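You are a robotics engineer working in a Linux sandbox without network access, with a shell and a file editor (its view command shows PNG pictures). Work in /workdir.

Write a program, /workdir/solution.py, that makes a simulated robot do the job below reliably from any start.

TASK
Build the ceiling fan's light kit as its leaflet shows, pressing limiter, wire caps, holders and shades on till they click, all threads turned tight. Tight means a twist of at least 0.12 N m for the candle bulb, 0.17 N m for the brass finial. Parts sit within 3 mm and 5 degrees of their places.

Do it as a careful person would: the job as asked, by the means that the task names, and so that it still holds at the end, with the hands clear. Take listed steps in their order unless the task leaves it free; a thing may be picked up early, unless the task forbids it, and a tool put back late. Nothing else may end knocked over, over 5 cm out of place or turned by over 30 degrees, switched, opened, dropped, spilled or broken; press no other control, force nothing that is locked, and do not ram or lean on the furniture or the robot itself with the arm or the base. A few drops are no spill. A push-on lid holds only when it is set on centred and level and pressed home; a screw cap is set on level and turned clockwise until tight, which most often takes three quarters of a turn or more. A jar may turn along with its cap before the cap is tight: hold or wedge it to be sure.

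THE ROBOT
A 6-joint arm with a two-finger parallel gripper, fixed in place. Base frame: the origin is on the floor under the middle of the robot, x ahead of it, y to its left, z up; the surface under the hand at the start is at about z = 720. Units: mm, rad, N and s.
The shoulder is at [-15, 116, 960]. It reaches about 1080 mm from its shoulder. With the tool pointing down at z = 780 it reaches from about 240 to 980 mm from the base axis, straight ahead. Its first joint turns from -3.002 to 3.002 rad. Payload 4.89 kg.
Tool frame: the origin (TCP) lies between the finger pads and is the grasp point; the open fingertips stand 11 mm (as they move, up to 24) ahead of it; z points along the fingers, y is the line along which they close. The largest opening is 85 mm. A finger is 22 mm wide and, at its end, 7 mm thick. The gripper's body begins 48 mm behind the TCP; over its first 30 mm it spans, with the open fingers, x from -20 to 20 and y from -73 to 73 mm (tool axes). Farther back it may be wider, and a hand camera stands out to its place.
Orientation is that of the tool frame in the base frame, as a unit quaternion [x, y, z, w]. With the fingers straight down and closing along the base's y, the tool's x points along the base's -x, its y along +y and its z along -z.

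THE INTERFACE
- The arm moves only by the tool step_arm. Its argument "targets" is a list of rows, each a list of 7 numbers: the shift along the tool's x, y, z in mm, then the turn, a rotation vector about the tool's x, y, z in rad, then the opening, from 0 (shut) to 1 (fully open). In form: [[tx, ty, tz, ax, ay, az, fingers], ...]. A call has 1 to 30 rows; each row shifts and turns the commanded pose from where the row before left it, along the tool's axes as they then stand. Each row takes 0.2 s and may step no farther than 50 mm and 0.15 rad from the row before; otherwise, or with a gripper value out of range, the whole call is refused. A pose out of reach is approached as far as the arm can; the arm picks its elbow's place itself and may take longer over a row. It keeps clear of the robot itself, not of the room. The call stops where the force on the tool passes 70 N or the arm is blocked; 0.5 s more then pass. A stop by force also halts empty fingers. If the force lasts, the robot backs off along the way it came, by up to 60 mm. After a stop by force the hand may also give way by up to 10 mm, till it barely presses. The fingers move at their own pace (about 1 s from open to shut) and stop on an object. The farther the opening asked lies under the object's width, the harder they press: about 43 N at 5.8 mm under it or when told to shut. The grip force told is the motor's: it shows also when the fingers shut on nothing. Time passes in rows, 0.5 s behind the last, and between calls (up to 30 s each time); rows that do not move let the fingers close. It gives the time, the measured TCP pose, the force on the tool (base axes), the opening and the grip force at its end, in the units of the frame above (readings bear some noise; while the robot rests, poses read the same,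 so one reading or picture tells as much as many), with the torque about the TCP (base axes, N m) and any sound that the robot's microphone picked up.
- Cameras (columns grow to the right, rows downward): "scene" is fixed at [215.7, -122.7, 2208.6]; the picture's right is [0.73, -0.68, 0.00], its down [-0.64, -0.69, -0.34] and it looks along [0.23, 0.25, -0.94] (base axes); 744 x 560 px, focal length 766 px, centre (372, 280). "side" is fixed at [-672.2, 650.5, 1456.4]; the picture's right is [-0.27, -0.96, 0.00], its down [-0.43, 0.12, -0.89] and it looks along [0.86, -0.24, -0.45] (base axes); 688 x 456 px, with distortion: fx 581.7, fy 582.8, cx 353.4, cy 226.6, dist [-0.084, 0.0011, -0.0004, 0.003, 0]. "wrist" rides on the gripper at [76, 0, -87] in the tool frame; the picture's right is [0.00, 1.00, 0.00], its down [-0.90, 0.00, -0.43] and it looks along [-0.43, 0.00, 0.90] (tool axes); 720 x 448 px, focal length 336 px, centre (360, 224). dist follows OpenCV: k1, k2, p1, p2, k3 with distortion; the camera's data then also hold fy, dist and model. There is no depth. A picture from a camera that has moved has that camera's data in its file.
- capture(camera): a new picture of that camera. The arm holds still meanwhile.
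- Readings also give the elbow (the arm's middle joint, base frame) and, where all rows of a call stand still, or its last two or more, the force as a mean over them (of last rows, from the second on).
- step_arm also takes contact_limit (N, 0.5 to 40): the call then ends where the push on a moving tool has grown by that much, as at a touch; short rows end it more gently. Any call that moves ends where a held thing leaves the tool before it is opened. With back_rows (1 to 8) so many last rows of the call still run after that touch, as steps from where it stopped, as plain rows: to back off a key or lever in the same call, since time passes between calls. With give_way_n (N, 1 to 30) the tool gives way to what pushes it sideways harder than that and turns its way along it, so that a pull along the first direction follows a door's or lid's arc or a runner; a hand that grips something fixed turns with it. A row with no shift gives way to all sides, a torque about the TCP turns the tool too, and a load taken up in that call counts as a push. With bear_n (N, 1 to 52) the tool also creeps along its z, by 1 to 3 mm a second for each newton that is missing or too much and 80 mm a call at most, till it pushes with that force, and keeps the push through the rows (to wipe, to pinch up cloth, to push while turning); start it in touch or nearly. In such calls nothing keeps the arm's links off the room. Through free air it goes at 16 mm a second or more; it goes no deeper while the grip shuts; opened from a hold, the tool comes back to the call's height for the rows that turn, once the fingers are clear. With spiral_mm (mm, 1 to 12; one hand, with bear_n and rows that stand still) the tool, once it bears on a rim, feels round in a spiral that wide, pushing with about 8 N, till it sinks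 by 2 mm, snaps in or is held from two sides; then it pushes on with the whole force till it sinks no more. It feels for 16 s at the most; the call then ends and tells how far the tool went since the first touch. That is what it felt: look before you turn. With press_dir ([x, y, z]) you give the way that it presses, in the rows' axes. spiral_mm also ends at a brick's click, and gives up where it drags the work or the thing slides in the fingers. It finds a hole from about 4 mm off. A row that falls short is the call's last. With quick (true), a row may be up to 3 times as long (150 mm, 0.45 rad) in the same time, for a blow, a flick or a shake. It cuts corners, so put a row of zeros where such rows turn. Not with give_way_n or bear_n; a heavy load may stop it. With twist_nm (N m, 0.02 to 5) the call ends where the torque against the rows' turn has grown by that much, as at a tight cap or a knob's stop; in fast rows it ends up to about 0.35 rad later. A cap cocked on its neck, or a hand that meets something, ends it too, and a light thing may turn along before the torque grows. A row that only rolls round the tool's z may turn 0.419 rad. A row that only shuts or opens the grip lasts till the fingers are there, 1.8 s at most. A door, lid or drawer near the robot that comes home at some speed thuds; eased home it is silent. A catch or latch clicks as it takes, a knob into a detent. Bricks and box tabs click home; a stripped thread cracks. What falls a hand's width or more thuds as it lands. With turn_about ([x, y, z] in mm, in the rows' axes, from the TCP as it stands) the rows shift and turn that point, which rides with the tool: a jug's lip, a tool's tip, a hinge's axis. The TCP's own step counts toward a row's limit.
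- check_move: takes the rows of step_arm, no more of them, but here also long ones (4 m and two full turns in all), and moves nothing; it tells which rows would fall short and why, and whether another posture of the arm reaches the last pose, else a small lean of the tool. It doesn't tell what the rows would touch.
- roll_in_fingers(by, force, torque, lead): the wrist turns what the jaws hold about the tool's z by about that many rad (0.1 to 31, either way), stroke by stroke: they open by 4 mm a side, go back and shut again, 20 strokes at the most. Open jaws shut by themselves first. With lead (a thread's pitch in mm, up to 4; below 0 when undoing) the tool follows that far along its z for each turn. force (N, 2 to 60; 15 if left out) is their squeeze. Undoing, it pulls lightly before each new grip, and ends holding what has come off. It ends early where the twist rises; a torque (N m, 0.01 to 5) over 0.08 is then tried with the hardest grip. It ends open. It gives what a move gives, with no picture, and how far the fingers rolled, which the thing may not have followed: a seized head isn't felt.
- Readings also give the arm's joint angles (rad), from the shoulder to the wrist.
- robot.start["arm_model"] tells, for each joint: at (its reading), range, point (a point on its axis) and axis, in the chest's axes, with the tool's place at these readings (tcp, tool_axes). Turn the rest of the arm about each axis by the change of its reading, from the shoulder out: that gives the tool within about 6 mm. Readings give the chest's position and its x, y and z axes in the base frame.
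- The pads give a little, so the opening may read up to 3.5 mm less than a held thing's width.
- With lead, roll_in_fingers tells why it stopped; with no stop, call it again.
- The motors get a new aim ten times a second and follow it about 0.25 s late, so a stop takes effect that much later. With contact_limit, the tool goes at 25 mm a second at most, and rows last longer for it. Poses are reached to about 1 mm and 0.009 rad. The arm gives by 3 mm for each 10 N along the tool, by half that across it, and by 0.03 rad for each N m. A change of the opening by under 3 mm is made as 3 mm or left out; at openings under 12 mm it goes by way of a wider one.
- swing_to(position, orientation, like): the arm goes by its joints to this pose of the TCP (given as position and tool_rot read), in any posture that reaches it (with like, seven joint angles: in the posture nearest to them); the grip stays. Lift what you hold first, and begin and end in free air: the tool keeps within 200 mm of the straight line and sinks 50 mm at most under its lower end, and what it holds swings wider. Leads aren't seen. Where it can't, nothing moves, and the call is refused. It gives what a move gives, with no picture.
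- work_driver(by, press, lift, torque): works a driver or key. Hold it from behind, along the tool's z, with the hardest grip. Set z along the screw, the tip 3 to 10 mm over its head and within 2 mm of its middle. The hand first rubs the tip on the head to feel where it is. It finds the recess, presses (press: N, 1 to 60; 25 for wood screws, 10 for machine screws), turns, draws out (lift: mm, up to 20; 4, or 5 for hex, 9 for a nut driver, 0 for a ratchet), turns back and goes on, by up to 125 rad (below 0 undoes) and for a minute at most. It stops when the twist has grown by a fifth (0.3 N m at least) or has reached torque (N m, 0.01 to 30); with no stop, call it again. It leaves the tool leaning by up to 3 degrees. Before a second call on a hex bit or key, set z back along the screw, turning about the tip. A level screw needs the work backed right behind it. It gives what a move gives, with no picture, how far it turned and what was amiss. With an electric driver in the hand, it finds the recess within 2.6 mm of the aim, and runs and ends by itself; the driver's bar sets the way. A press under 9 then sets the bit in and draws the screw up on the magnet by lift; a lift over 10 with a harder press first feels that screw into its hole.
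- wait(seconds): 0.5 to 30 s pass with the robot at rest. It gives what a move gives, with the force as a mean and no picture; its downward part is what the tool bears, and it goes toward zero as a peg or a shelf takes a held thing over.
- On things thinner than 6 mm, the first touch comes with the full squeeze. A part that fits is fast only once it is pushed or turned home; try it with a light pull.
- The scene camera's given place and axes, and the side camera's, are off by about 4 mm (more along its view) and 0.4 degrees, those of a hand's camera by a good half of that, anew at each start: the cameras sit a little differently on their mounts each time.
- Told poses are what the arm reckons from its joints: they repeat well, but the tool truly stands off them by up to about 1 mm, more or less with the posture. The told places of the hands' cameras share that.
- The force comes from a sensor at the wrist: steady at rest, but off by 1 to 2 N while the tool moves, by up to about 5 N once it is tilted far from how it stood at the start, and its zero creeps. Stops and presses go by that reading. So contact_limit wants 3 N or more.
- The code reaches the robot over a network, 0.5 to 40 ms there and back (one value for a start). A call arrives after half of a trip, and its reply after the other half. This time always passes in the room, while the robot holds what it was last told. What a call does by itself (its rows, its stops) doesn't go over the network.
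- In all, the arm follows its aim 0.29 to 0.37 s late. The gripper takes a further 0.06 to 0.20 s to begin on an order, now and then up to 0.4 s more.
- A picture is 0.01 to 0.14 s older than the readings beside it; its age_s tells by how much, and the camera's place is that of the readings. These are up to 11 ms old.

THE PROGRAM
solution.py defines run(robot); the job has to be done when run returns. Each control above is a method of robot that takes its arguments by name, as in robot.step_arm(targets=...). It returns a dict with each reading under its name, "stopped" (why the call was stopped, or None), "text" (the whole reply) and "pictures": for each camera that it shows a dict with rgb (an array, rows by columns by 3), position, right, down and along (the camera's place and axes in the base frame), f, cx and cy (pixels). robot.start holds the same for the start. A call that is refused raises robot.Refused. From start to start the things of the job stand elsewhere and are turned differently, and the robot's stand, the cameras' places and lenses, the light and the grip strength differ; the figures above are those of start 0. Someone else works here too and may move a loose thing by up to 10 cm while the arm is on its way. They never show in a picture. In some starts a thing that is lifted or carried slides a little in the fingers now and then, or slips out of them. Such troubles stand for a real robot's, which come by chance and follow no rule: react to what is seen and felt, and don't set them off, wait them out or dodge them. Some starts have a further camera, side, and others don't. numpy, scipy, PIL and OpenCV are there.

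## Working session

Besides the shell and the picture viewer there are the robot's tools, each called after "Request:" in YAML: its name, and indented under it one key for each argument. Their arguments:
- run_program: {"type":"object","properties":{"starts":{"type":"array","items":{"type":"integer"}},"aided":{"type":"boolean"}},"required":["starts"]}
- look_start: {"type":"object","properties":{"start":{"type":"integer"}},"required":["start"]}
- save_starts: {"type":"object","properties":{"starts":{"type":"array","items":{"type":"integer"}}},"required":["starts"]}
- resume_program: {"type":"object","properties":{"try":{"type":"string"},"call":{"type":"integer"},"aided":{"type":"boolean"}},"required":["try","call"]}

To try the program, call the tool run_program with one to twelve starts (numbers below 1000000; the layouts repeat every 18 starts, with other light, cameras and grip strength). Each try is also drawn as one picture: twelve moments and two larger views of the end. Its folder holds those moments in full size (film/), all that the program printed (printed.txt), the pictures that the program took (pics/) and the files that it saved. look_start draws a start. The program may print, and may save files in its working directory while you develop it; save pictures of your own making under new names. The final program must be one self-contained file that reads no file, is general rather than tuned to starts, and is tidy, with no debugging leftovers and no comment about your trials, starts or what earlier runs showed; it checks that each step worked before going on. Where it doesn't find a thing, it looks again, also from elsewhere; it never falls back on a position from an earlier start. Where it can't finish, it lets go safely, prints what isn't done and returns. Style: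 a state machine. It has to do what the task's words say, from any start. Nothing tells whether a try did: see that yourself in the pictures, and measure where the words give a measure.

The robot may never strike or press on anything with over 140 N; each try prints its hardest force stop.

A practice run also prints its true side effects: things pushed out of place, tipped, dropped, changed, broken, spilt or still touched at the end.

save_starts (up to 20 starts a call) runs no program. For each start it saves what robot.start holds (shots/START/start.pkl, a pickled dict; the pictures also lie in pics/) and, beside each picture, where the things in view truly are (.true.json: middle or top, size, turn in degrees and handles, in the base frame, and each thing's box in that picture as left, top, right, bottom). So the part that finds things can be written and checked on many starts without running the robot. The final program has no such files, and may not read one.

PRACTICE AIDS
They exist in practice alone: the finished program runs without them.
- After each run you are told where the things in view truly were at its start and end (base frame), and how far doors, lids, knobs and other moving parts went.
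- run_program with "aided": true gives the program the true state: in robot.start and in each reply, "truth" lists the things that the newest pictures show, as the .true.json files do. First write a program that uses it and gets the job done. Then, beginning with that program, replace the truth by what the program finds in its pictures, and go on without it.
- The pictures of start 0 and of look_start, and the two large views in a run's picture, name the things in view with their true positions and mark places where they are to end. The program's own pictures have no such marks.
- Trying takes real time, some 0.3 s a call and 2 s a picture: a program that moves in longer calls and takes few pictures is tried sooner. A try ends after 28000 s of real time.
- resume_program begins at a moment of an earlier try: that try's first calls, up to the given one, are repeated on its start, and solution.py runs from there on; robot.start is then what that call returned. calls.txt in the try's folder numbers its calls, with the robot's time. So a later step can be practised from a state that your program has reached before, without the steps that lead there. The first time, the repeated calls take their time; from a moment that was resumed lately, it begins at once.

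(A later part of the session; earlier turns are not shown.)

View /workdir/v/m.png

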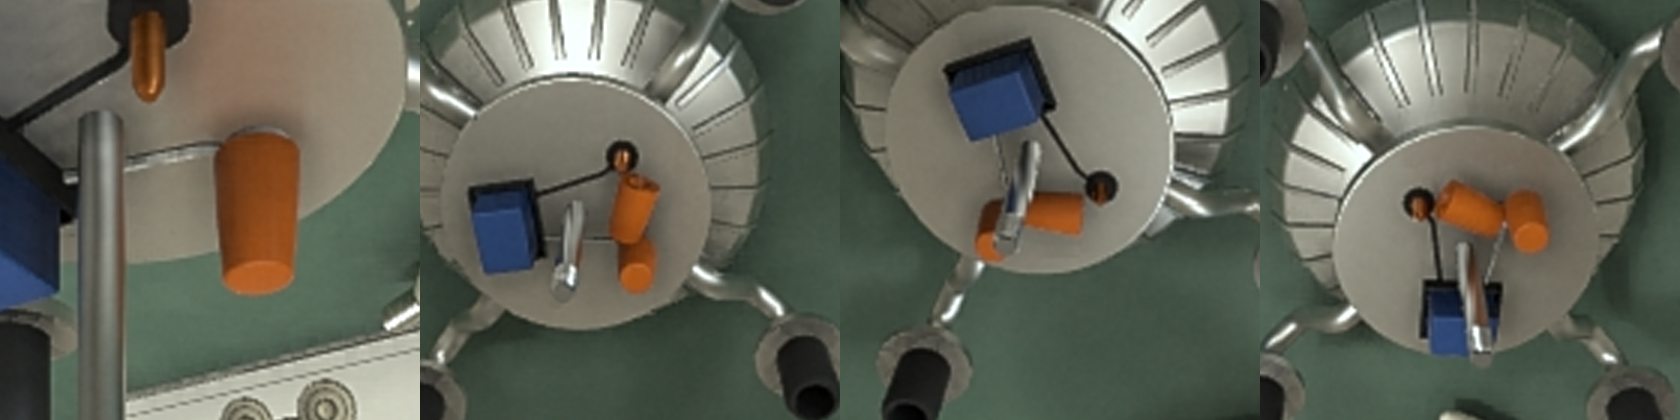

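```bash
cd /workdir && wc -l src/* && cat build.sh
```

```text
  220 src/10_frames.py
  165 src/20_shapes.py
  188 src/25_kit.py
  209 src/30_vision.py
  132 src/35_search.py
  172 src/40_world.py
  285 src/50_planner.py
  229 src/60_operator.py
  382 src/70_job.py
 1982 total
#!/bin/bash
# build.sh            -> final program
# build.sh dev [state.pkl] [extra.py] -> with logging (and a saved state to resume from)
cd /workdir; cat src/*.py > solution.py
if [ "$1" = dev ]; then
  cat dev/debug.py >> solution.py
  if [ -n "$2" ] && [ "$2" != - ]; then python3 -c "
import sys,re; f=sys.argv[1]; print('RESUME='+repr(open(f,'rb').read())); print('RESUME_CALL='+re.search(r'state_(\d+)',f).group(1))" $2 >> solution.py; fi
  if [ -n "$3" ]; then cat $3 >> solution.py; fi
fi
python3 -m py_compile solution.py && wc -l solution.py
```

```bash
cd /workdir && cat src/00* src/10_frames.py src/20_shapes.py src/25_kit.py
```

```text
"""Builds the light kit of a ceiling fan in the order of its leaflet.

All things are found and measured with the wrist camera, by fitting shape models to the edges in its
pictures. Lengths are in mm, angles in rad, and poses are 4 x 4 matrices in the base frame.
"""
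import functools
import itertools
from dataclasses import dataclass, field

import cv2
import numpy as np
from scipy import ndimage
from scipy.spatial.transform import Rotation


class Setback(Exception):
    """A step did not work; the state machine decides how to go on."""


# ---------------------------------------------------------------------------------------------- frames

EX, EY, UP = np.eye(3)
DEG = np.pi / 180


def norm(v):
    return np.linalg.norm(v, axis=-1)


def unit(v):
    v = np.asarray(v, float)
    return v / np.maximum(norm(v), 1e-9)[..., None]


def heading(angle):
    return np.array([np.cos(angle), np.sin(angle), 0.0])


def bearing(v):
    return np.arctan2(v[1], v[0])


def spin(vector):
    return Rotation.from_rotvec(vector).as_matrix()


def axes(z, x):
    """The rotation with this z axis whose x axis lies nearest to x."""
    z = unit(z)
    x = unit(x - z * (x @ z))
    return np.column_stack([x, np.cross(z, x), z])


def frame(origin=(0, 0, 0), rotation=np.eye(3)):
    pose = np.eye(4)
    pose[:3, :3], pose[:3, 3] = rotation, origin
    return pose


def inverse(pose):
    return frame(-pose[:3, :3].T @ pose[:3, 3], pose[:3, :3].T)


def apply(pose, points):
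    return points @ pose[:3, :3].T + pose[:3, 3]


def shifted(pose, by):
    return frame(pose[:3, 3] + by, pose[:3, :3])


def yawed(angle, origin=(0, 0, 0)):
    return frame(origin, spin(UP * angle))


def nudged(pose, change):
    """The pose after a shift and a turn about its own origin, both along the outer axes."""
    return frame(pose[:3, 3] + change[:3], spin(change[3:]) @ pose[:3, :3])


def difference(pose, other):
    """The change that nudges the one pose into the other."""
    turn = Rotation.from_matrix(other[:3, :3] @ pose[:3, :3].T).as_rotvec()
    return np.concatenate([other[:3, 3] - pose[:3, 3], turn])


def between(pose, other, step, turn_step=0.14):
    """Evenly spaced poses after the one, up to the other."""
    change = difference(pose, other)
    count = int(max(norm(change[:3]) / step, norm(change[3:]) / turn_step)) + 1
    return [nudged(pose, change * k / count) for k in range(1, count + 1)]


def all_round(count):
    return np.arange(count) * 2 * np.pi / count


def angle_between(a, b):
    return np.arccos(np.clip(unit(a) @ unit(b), -1, 1))


# ------------------------------------------------------------------------------------------ kinematics

SHOULDER = np.array([60.0, 0.0, 960.0])
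UPPER_ARM, FOREARM, SIDE_STEP, WRIST, HAND = 425.0, 392.0, 134.0, 100.0, 242.1
NEAREST = 280.0
JOINT_LOW = np.array([-2.9, -0.25, 0.16, -1.08, 0.35, -2.98])
JOINT_HIGH = np.array([2.9, 1.9, 2.8, 4.69, 2.79, 2.98])


def arm_plane(swing):
    """The outward and the sideward direction of the arm at this angle of its first joint."""
    zero = np.zeros_like(swing)
    return np.stack([np.cos(swing), np.sin(swing), zero], -1), np.stack([-np.sin(swing), np.cos(swing), zero], -1)


def pitched(out, angle):
    return np.sin(angle)[..., None] * out + np.cos(angle)[..., None] * UP


def tool_at(joints):
    swing, lift, elbow, pitch, yaw, roll = joints
    out, side = arm_plane(swing)
    link = lift + elbow - pitch + np.pi / 2
    z = pitched(out, link + np.pi / 2) * np.sin(yaw) + side * np.cos(yaw)
    back = -pitched(out, link)
    end = SHOULDER + UPPER_ARM * pitched(out, lift) + FOREARM * pitched(out, lift + elbow) + SIDE_STEP * side
    return frame(end - WRIST * back + HAND * z, axes(z, back * np.cos(roll) + np.cross(z, back) * np.sin(roll)))


def solve_arm(tools):
    """Joint angles for a stack of tool poses, whether they can be taken, and balls (centre, radius) round the links."""
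    tools = np.asarray(tools)
    x, z = tools[:, :3, 0], tools[:, :3, 2]
    centre = tools[:, :3, 3] - HAND * z - SHOULDER
    radius = norm(centre[:, :2])
    swing = np.arctan2(centre[:, 1], centre[:, 0]) - np.arcsin(SIDE_STEP / np.maximum(radius, SIDE_STEP))
    out, side = arm_plane(swing)
    link = np.arctan2((z * out).sum(1), z[:, 2]) % (2 * np.pi) - np.pi / 2
    along = pitched(out, link)
    end = centre - WRIST * along
    far, high = (end * out).sum(1), end[:, 2]
    cosine = (far ** 2 + high ** 2 - UPPER_ARM ** 2 - FOREARM ** 2) / (2 * UPPER_ARM * FOREARM)
    elbow = np.arccos(np.clip(cosine, -1, 1))
    lift = np.arctan2(far, high) - np.arctan2(FOREARM * np.sin(elbow), UPPER_ARM + FOREARM * np.cos(elbow))
    roll = np.arctan2((x * np.cross(z, -along)).sum(1), -(x * along).sum(1))
    yaw = np.arccos(np.clip((z * side).sum(1), -1, 1))
    joints = np.stack([swing, lift, elbow, lift + elbow + np.pi / 2 - link, yaw, roll], -1)
    possible = (radius > NEAREST) & ((joints > JOINT_LOW) & (joints < JOINT_HIGH)).all(1)
    knee, first = UPPER_ARM * pitched(out, lift), end - SIDE_STEP * side
    balls = [knee + (first - knee) * share for share in (0.0, 0.2, 0.4, 0.55, 0.7, 0.85)]
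    balls += [knee + 138 * side] + [first + side * k for k in (-20, 25, 75)]
    balls += [end + along * k for k in (-25, 10, 50)] + [centre + z * k for k in (-25, 10, 50, 85)]
    radii = np.array([65, 52, 48, 46, 46, 46, 65] + [48] * 9 + [44], float)
    return joints, possible, np.stack(balls, 1) + SHOULDER, radii


def outward(pose):
    return unit((pose[:3, 3] - SHOULDER) * (1, 1, 0))


FULL_OPENING = 85.0


def tip_ahead(opening):
    """How far the fingertips stand ahead of the TCP; they swing forward as they close."""
    return np.sqrt(57.3 ** 2 - (opening / 2 - 5.7) ** 2) - 32.9


# ------------------------------------------------------------------------------------------ arm driver

def tool_pose(reading):
    return frame(reading["position"], Rotation.from_quat(reading["tool_rot"]).as_matrix())


class Arm:
    """Moves the tool through absolute poses and keeps track of the pose that the robot aims at."""

    def __init__(self, robot):
        self.robot = robot
        self.reading = robot.start
        self.pose = self.aim = tool_pose(robot.start)
        self.width = min(robot.start["opening"], FULL_OPENING)
        self.clicks = 0

    @property
    def opening(self):
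        return self.reading["opening"]

    def take(self, reading, yielded):
        self.reading, self.pose = reading, tool_pose(reading)
        heard = reading["text"].partition("heard")[2].partition("\n")[0]
        self.clicks += heard.count("snap") + heard.count("click") - heard.count("pop")
        error = difference(self.aim, self.pose)
        error[:3] *= 1.0 if yielded or norm(error[:3]) > 1.6 else 0.25
        error[3:] *= 1.0 if norm(error[3:]) > 0.016 else 0.1
        self.aim = nudged(self.aim, error)

    def follow(self, poses, rest=0, **options):
        """Goes through the poses, one to a row. Returns why it was stopped, or None."""
        poses = list(poses)
        poses += [poses[-1] if poses else self.aim] * rest
        for first in range(0, len(poses), 30):
            rows = []
            for pose in poses[first:first + 30]:
                change = difference(np.eye(4), inverse(self.aim) @ pose)
                rows.append([float(value) for value in change] + [self.width / FULL_OPENING])
                self.aim = pose
            reading = self.robot.step_arm(targets=rows, **options)
            self.take(reading, bool(reading["stopped"]) or "bear_n" in options)
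            if reading["stopped"]:
                return reading["stopped"]
        return None

    def go(self, pose, step=40.0, **options):
        return self.follow(between(self.aim, pose, step), **options)

    def grip(self, width):
        self.width = float(np.clip(width, 0, FULL_OPENING))
        self.follow([self.aim])


# ---------------------------------------------------------------------------------------------- shapes

class Lathe:
    """A solid of revolution round z. Its profile (r, z) runs with the material on the left."""

    MARGIN = 40

    def __init__(self, profile, creases=()):
        self.profile = np.array(profile, float)
        self.start, self.run = self.profile[:-1], np.diff(self.profile, axis=0)
        self.normals = unit(self.run[:, ::-1] * (1, -1))
        self.creases = creases
        wide, self.low, high = self.profile[:, 0].max(), self.profile[:, 1].min(), self.profile[:, 1].max()
        self.centre, self.half = UP * (self.low + high) / 2, np.array([wide, wide, (high - self.low) / 2])
        self.radius = norm(self.half[1:])
        solid = np.zeros((int(2 * (high - self.low + 2 * self.MARGIN)), int(2 * (wide + self.MARGIN))), np.uint8)
        corners = (self.profile - (0, self.low - self.MARGIN)) * 2
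        cv2.fillPoly(solid, [np.round(corners * 16).astype(np.int32)], 1, shift=4)
        self.gaps = (ndimage.distance_transform_edt(solid == 0) - ndimage.distance_transform_edt(solid)) / 2

    def edges(self, eye, spacing):
        """Points on the creases and outlines that face the eye, and their tangents."""
        points, tangents = [np.zeros((0, 3))], [np.zeros((0, 3))]
        for k, (r, z) in enumerate(self.start):
            if r > 0:
                turn = np.linspace(0, 2 * np.pi, max(8, int(2 * np.pi * r / spacing)), endpoint=False)
                out, tangent = arm_plane(turn)
                facing = np.column_stack([out @ eye - r, np.full(len(turn), eye[2] - z)]) @ self.normals[[k - 1, k]].T > 0
                keep = facing.any(1) if k in self.creases else facing[:, 0] != facing[:, 1]
                points.append(out[keep] * r + UP * z)
                tangents.append(tangent[keep])
            (dr, dz), (nr, nz) = self.run[k], self.normals[k]
            cosine = (r - nz * (eye[2] - z) / nr) / max(norm(eye[:2]), 1e-6) if nr > 0.05 else 2
            if abs(cosine) < 1:
                count = max(1, int(np.hypot(dr, dz) / spacing))
                for side in (-1, 1):
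                    out = heading(bearing(eye) + side * np.arccos(cosine))
                    line = out * dr + UP * dz
                    points.append(out * r + UP * z + np.outer((np.arange(count) + 0.5) / count, line))
                    tangents.append(np.tile(unit(line), (count, 1)))
        return np.concatenate(points), np.concatenate(tangents)

    def first_hit(self, eye, rays):
        """The share of each ray after which it meets the surface (infinite if it does not)."""
        (r, z), (dr, dz) = self.start.T, self.run.T
        dz = np.where(np.abs(dz) < 0.02, 0.02, dz)
        slope, climb = dr / dz, rays[:, 2:]
        at_eye = r + slope * (eye[2] - z)
        a = (rays[:, :2] ** 2).sum(1, keepdims=True) - (slope * climb) ** 2
        b = (rays[:, :2] @ eye[:2])[:, None] - at_eye * slope * climb
        square = b * b - a * (eye[:2] @ eye[:2] - at_eye ** 2)
        root = np.sqrt(np.maximum(square, 0))
        shares = (-b + np.stack([root, -root])) / np.where(np.abs(a) < 1e-9, 1e-9, a)
        along = (eye[2] + shares * climb - z) / dz
        real = (square > 0) & (along >= 0) & (along <= 1) & (shares > 0)
        return np.where(real, shares, np.inf).min((0, 2))

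    def distance(self, points):
        place = np.stack([points[:, 2] - self.low + self.MARGIN, norm(points[:, :2])], -1) * 2
        cell = np.clip(np.round(place), 0, np.array(self.gaps.shape) - 1).astype(int)
        beyond = np.maximum(norm(place - cell) - 1, 0) / 2
        return self.gaps[cell[:, 0], cell[:, 1]] + 0.7 * beyond

    def skin(self, spacing):
        """Points all over the surface."""
        rings = []
        for start, run in zip(self.start, self.run):
            for r, z in np.linspace(start, start + run, int(norm(run) / spacing) + 1, endpoint=False):
                turn = np.linspace(0, 2 * np.pi, int(2 * np.pi * r / spacing) + 1, endpoint=False)
                rings.append(arm_plane(turn)[0] * r + UP * z)
        return np.concatenate(rings)


class Box:
    """A block between two corners."""

    def __init__(self, corner, opposite):
        self.centre = (np.array(corner, float) + opposite) / 2
        self.half = np.abs(np.array(opposite, float) - corner) / 2
        self.radius = norm(self.half)

    def edges(self, eye, spacing):
        points, tangents = [np.zeros((0, 3))], [np.zeros((0, 3))]
        eye = eye - self.centre
        for axis, first, second in itertools.product(range(3), (-1, 1), (-1, 1)):
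            signs = np.roll([0, first, second], axis)
            if (signs * eye > self.half).any():
                count = max(1, int(2 * self.half[axis] / spacing))
                shares = np.outer((np.arange(count) + 0.5) * 2 / count - 1, np.eye(3)[axis])
                points.append(self.centre + (signs + shares) * self.half)
                tangents.append(np.tile(np.eye(3)[axis], (count, 1)))
        return np.concatenate(points), np.concatenate(tangents)

    def first_hit(self, eye, rays):
        rays = np.where(np.abs(rays) < 1e-9, 1e-9, rays)
        shares = np.stack([self.centre - self.half - eye, self.centre + self.half - eye])[:, None] / rays
        enter, leave = shares.min(0).max(1), shares.max(0).min(1)
        return np.where((enter < leave) & (enter > 0), enter, np.inf)

    def distance(self, points):
        beyond = np.abs(points - self.centre) - self.half
        return norm(np.maximum(beyond, 0)) + np.minimum(beyond.max(1), 0)

    def skin(self, spacing):
        grid = np.array(list(itertools.product(*(np.linspace(-1, 1, int(2 * half / spacing) + 2) for half in self.half))))
        return self.centre + grid[np.abs(grid).max(1) == 1] * self.half


@dataclass(eq=False)
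class Piece:
    """A shape at its place in a model. Only traced pieces are matched with the edges of a picture."""
    shape: object
    pose: np.ndarray = field(default_factory=frame)
    traced: bool = True


def untraced(corner, opposite):
    return Piece(Box(corner, opposite), traced=False)


def placed(pieces, pose):
    return [Piece(piece.shape, pose @ piece.pose, piece.traced) for piece in pieces]


def corners(piece):
    return apply(piece.pose, piece.shape.centre + piece.shape.half * list(itertools.product((-1, 1), repeat=3)))


def skin(pieces, spacing):
    return np.concatenate([apply(piece.pose, piece.shape.skin(spacing)) for piece in pieces])


def beam(start, end, depth, width, across=EX):
    """An untraced block from one point to another."""
    line = np.subtract(end, start)
    block = Box((-width / 2, -depth / 2, 0), (width / 2, depth / 2, norm(line)))
    return Piece(block, frame(start, axes(line, across)), False)


def first_hits(pieces, eye, rays):
    """The share of each ray from the eye after which it meets one of the pieces."""
    shares, directions = np.full(len(rays), np.inf), unit(rays)
    for piece in pieces:
        centre = apply(piece.pose, piece.shape.centre) - eye
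        near = centre @ centre - np.maximum(directions @ centre, 0) ** 2 < piece.shape.radius ** 2
        if near.any():
            rotation = piece.pose[:3, :3]
            hits = piece.shape.first_hit((eye - piece.pose[:3, 3]) @ rotation, rays[near] @ rotation)
            shares[near] = np.minimum(shares[near], hits)
    return shares


def distances(pieces, points, within):
    """How far each point lies from the nearest piece, looking no farther than within."""
    gaps = np.zeros(len(points)) + within
    low, high = points.min(0), points.max(0)
    for piece in pieces:
        centre = apply(piece.pose, piece.shape.centre)
        if norm(centre - np.clip(centre, low, high)) < piece.shape.radius + gaps.max():
            near = ((points - centre) ** 2).sum(1) < (piece.shape.radius + np.maximum(gaps, 0)) ** 2
            if near.any():
                gaps[near] = np.minimum(gaps[near], piece.shape.distance(apply(inverse(piece.pose), points[near])))
    return gaps


# --------------------------------------------------------------------------------------------- the kit

def turned(profile, *creases):
    return [Piece(Lathe(profile, creases))]


def lying(tilt, middle, height):
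    """The pose of a part on its side, whose axis passes over the origin at this height."""
    rotation = spin(EY * tilt * DEG)
    return frame(UP * height - rotation[:, 2] * middle, rotation)


SOCKETS = [np.array([x, y, 0.0]) for x, y in ((79.2, 79.2), (-79.2, 79.2), (-79.2, -79.2), (79.2, -79.2))]
POSTS = [np.array([-20.0, y, 0.0]) for y in (-19, 19)]
RACK_HOLES = [EX * x for x in (-81, -27, 27, 81)]


def fitter_model():
    base = Lathe([(0, 0), (78, 0), (78, 9), (70, 24), (55, 37), (38, 45), (38, 66), (0, 66)])
    pieces = [Piece(base, traced=False)]
    pieces += turned([(0, 70.5), (49.4, 70.5), (49.4, 73.5), (0, 73.5)], 2)
    pieces += turned([(0, 73.5), (4, 73.5), (4, 141.5), (3, 142.5), (0, 142.5)])
    for corner, opposite in (((13, -15), (15.1, 15)), ((34.9, -15), (37, 15)),
                             ((15.1, -15), (34.9, -12.9)), ((15.1, 12.9), (34.9, 15))):
        pieces.append(Piece(Box((*corner, 73.5), (*opposite, 79.3))))
    post = turned([(0, 73.5), (5.9, 73.5), (5.9, 75.3), (2.2, 75.3), (2.2, 86.5), (0, 86.5)], 2)
    socket = turned([(0, 62.5), (19, 62.5), (19, 65.5), (10.86, 65.5), (10.86, 95.7), (9.6, 97.7), (7.65, 97.7),
                     (7.65, 82), (0, 82)], 2, 3, 6)
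    for place in POSTS:
        pieces += placed(post, frame(place))
    for place in SOCKETS:
        pieces += placed(socket, frame(place))
        course = [unit(place) * r + UP * z for r, z in ((38, 56), (62, 56), (88, 34), (108, 38), (112, 62))]
        pieces += [beam(a, b, 12, 11, np.cross(UP, place)) for a, b in zip(course, course[1:])]
    return pieces


def rack_model():
    hole = turned([(6.6, 20), (6.6, 19.9), (6.7, 19.9), (6.7, 20), (6.6, 20)], 0)
    return [Piece(Box((-105, -24, 0), (105, 24, 20)))] + [placed(hole, frame(place))[0] for place in RACK_HOLES]


def leaflet_model():
    return [Piece(Box((-210, -1, 0), (210, 1, 297)), frame((0, -92, 3), spin(-EX * 32 * DEG))),
            untraced((-210, -95, 0), (210, 95, 3)), untraced((-170, 25, 0), (170, 45, 170))]


@dataclass
class Grip:
    """How a part is taken: its width, the place on its axis, and the least height of the pads over the table. A part
    on its side goes straight to its seat at one of the leans; to be shifted, it is taken by one of the holds
    (width, place, angle between the pads and its axis)."""
    width: float
    place: float
    floor: float
    leans: tuple = ()
    holds: tuple = ()


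@dataclass
class Mount:
    """Where a part goes on the fitter, and its heights there: as it enters, as it comes to rest, and when home. It is
    brought to somewhat over its entry, may bind somewhat over its rest, and may feel so far round for its way in."""
    places: list
    entry: float
    rest: float
    home: float
    over: float = 8.0
    binds: float = 3.5
    feels: float = 5.5

    @property
    def clear(self):
        """How far over its rest the part is clear of the fitter."""
        return self.entry + self.over - self.rest


@dataclass
class Snap:
    """A part that is pressed on: the opening and the height on the part at which the fingertips press, whether it
    can be pressed while it is held, how far the fingertips keep off its middle, away from the hub, and the radius
    at which it is pushed level if it hangs askew."""
    opening: float
    top: float
    held: bool
    aside: float = 0.0
    rim: float = 0.0


@dataclass
class Thread:
    """A part that is screwed on, with the height on the part down to which the fingers take it."""
    pitch: float
    torque: float
    tips: float


@dataclass(eq=False)
class Kind:
    """A kind of thing. It is sought by its colour and its outline over one level, turned in so many steps; each find
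    is then tried in all its rests and so many ways round."""
    name: str
    pieces: list
    colour: str
    level: float
    steps: int = 1
    ways: int = 1
    rests: tuple = (np.eye(4),)
    grip: Grip = None
    mount: Mount = None
    fixing: object = None

    def __post_init__(self):
        box = np.concatenate([corners(piece) for piece in self.pieces])
        self.middle, self.height = (box.min(0) + box.max(0)) / 2, box[:, 2].max()
        self.outline = skin(self.pieces, np.ptp(box, axis=0).max() / 8)
        self.count = len(self.mount.places) if self.mount else 1
        self.round = len(self.pieces) == 1 and isinstance(self.pieces[0].shape, Lathe)


LEAFLET = Kind("leaflet", leaflet_model(), "pale", 2, steps=72, ways=2)
FITTER = Kind("fitter", fitter_model(), "pale", 64, steps=60, ways=4)
RACK = Kind("rack", rack_model(), "wood", 15, steps=48)
LIMITER = Kind(
    "limiter", [Piece(Box((-8.85, -11.8, 0.9), (8.85, 11.8, 19.85)))], "blue", 10, ways=7,
    grip=Grip(24, 15, 9), mount=Mount([EX * 25], 79.3, 75, 73.5, binds=2.1, feels=3),
    fixing=Snap(0, 20, True, aside=3.5))
CAP = Kind(
    "wire cap", turned([(0, 11), (3.8, 11), (3.8, 0), (7.4, 0), (5.9, 21.6), (0, 21.6)], 2, 3, 4),
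    "orange", 7, ways=10, rests=(lying(96.3, 11, 6.9), np.eye(4)),
    grip=Grip(14, 16.5, 1.5, (52, 44, 36), ((14.5, 11, 0), (22.3, 11, 90), (14, 18, 0), (14.8, 3, 0))),
    mount=Mount(POSTS, 86.5, 77, 75.3, feels=3), fixing=Snap(0, 22, False, aside=1.5))
COVER = Kind(
    "cover", turned([(47, 0), (41, 32), (12, 44), (12, 54), (4.67, 54), (4.67, 43), (39, 30), (44.5, 0), (47, 0)],
                    0, 1, 3, 4), "pale", 28,
    grip=Grip(24, 49, 44.8), mount=Mount([np.zeros(3)], 99.5, 73.5, 73.5, over=47))
FINIAL = Kind(
    "finial", turned([(0, 15), (5.2, 15), (5.2, 0), (8.2, 0), (12.05, 2.83), (12.05, 18.07), (5.8, 21.54), (8.3, 28.15),
                      (3.1, 34.7), (0, 34.7)], 2, 4, 5, 7, 8),
    "brass", 12, ways=10, rests=(lying(90, 14, 12), np.eye(4)),
    grip=Grip(24, 15, 2.5, (52, 44, 35, 26), ((24, 13, 0), (34.5, 17.2, 90), (24, 20, 0), (24, 5, 0))),
    mount=Mount([np.zeros(3)], 142.5, 135.5, 127.5), fixing=Thread(1.25, 0.17, 4.5))
HOLDER = Kind(
    "holder", turned([(11.57, 0), (29.5, 0), (29.05, 20), (27.3, 20), (27.3, 4), (11.57, 4), (11.57, 0)], 1, 2, 3, 5),
    "pale", 16,
    grip=Grip(58.5, 12, 3), mount=Mount(SOCKETS, 97.7, 67, 65.5, binds=18), fixing=Snap(23.6, 4, True, rim=27))
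BULB = Kind(
    "bulb", turned([(0, -2.5), (5.35, 0), (5.35, 18.95), (6.7, 18.95), (11.2, 26), (15.6, 34.6), (16.7, 39), (17.4, 46.4),
                    (16.4, 58.4), (11.85, 74.6), (5.9, 87.5), (2, 92.4), (0, 92.4)]),
    "pale", 17, steps=24, ways=2, rests=(lying(94.9, 46.4, 17.1),),
    grip=Grip(34.5, 46.4, 2.5, (44, 52, 35, 26), ((34.5, 46.4, 0), (10.6, 6, 0))),
    mount=Mount(SOCKETS, 99, 90.3, 82.8), fixing=Thread(2.5, 0.12, 35.7))
SHADE = Kind(
    "shade", turned([(20.7, 0), (24.6, 0), (24.6, 12), (26, 19), (36, 36.6), (39, 48), (47, 89), (54, 96), (49.85, 96),
                     (43, 89), (35, 48), (32, 37.5), (22, 19.5), (20.7, 12), (20.7, 0)], 0, 1, 7, 8), "pale", 92,
    grip=Grip(6, 70, 0), mount=Mount(SOCKETS, 85.5, 71, 69.5, over=95, binds=19), fixing=Snap(85, 94.7, False))

SEARCH_ORDER = (LEAFLET, FITTER, SHADE, RACK, COVER, HOLDER, BULB, FINIAL, CAP, LIMITER)
BUILD_ORDER = (LIMITER, CAP, COVER, FINIAL, HOLDER, BULB, SHADE)
IN_RACK = frame(UP * 5.5)


# -------------------------------------------------------------------------------------------- the hand

def finger_model(opening):
    """The fingers and the palm in the tool frame."""
    tip, half = tip_ahead(opening), opening / 2
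    knuckle = (0, 55 + opening * 0.1, -63 - opening * 0.28)
    finger = [untraced((-11.5, half + 0.3, tip - 39), (11.5, half + 8, tip + 0.5)),
              untraced((-9, half + 6, tip - 40), (9, half + 14, tip - 5)),
              beam((0, half + 6, tip - 30), (0, half + 22, tip - 56), 22, 30),
              beam((0, half + 6, tip - 37), (0, 13, -78), 17, 40),
              beam((0, half + 25, tip - 48), knuckle, 18, 30)]
    return finger + placed(finger, yawed(np.pi)) + [untraced((-21, -35, -80), (21, 35, -47))]


HAND_BODY = [untraced((62, -13, -112), (92, 13, -82)), beam((35, 0, -122), (68, 0, -105), 26, 12),
             untraced((-54, -22, -117), (-30, 22, -81)), untraced((-32, -45, -100), (32, 45, -78)),
             *turned([(0, -160), (38, -160), (38, -95), (0, -95)])]


@functools.lru_cache(maxsize=None)
def hand_skin(opening):
    """Points all over the hand, and the margin that each keeps from other things."""
    points = np.concatenate([skin(finger_model(opening), 9), skin(HAND_BODY, 15)])
    return points, 0.5 + 0.05 * norm(points - UP * tip_ahead(opening))cat: 'src/00*': No such file or directory
```

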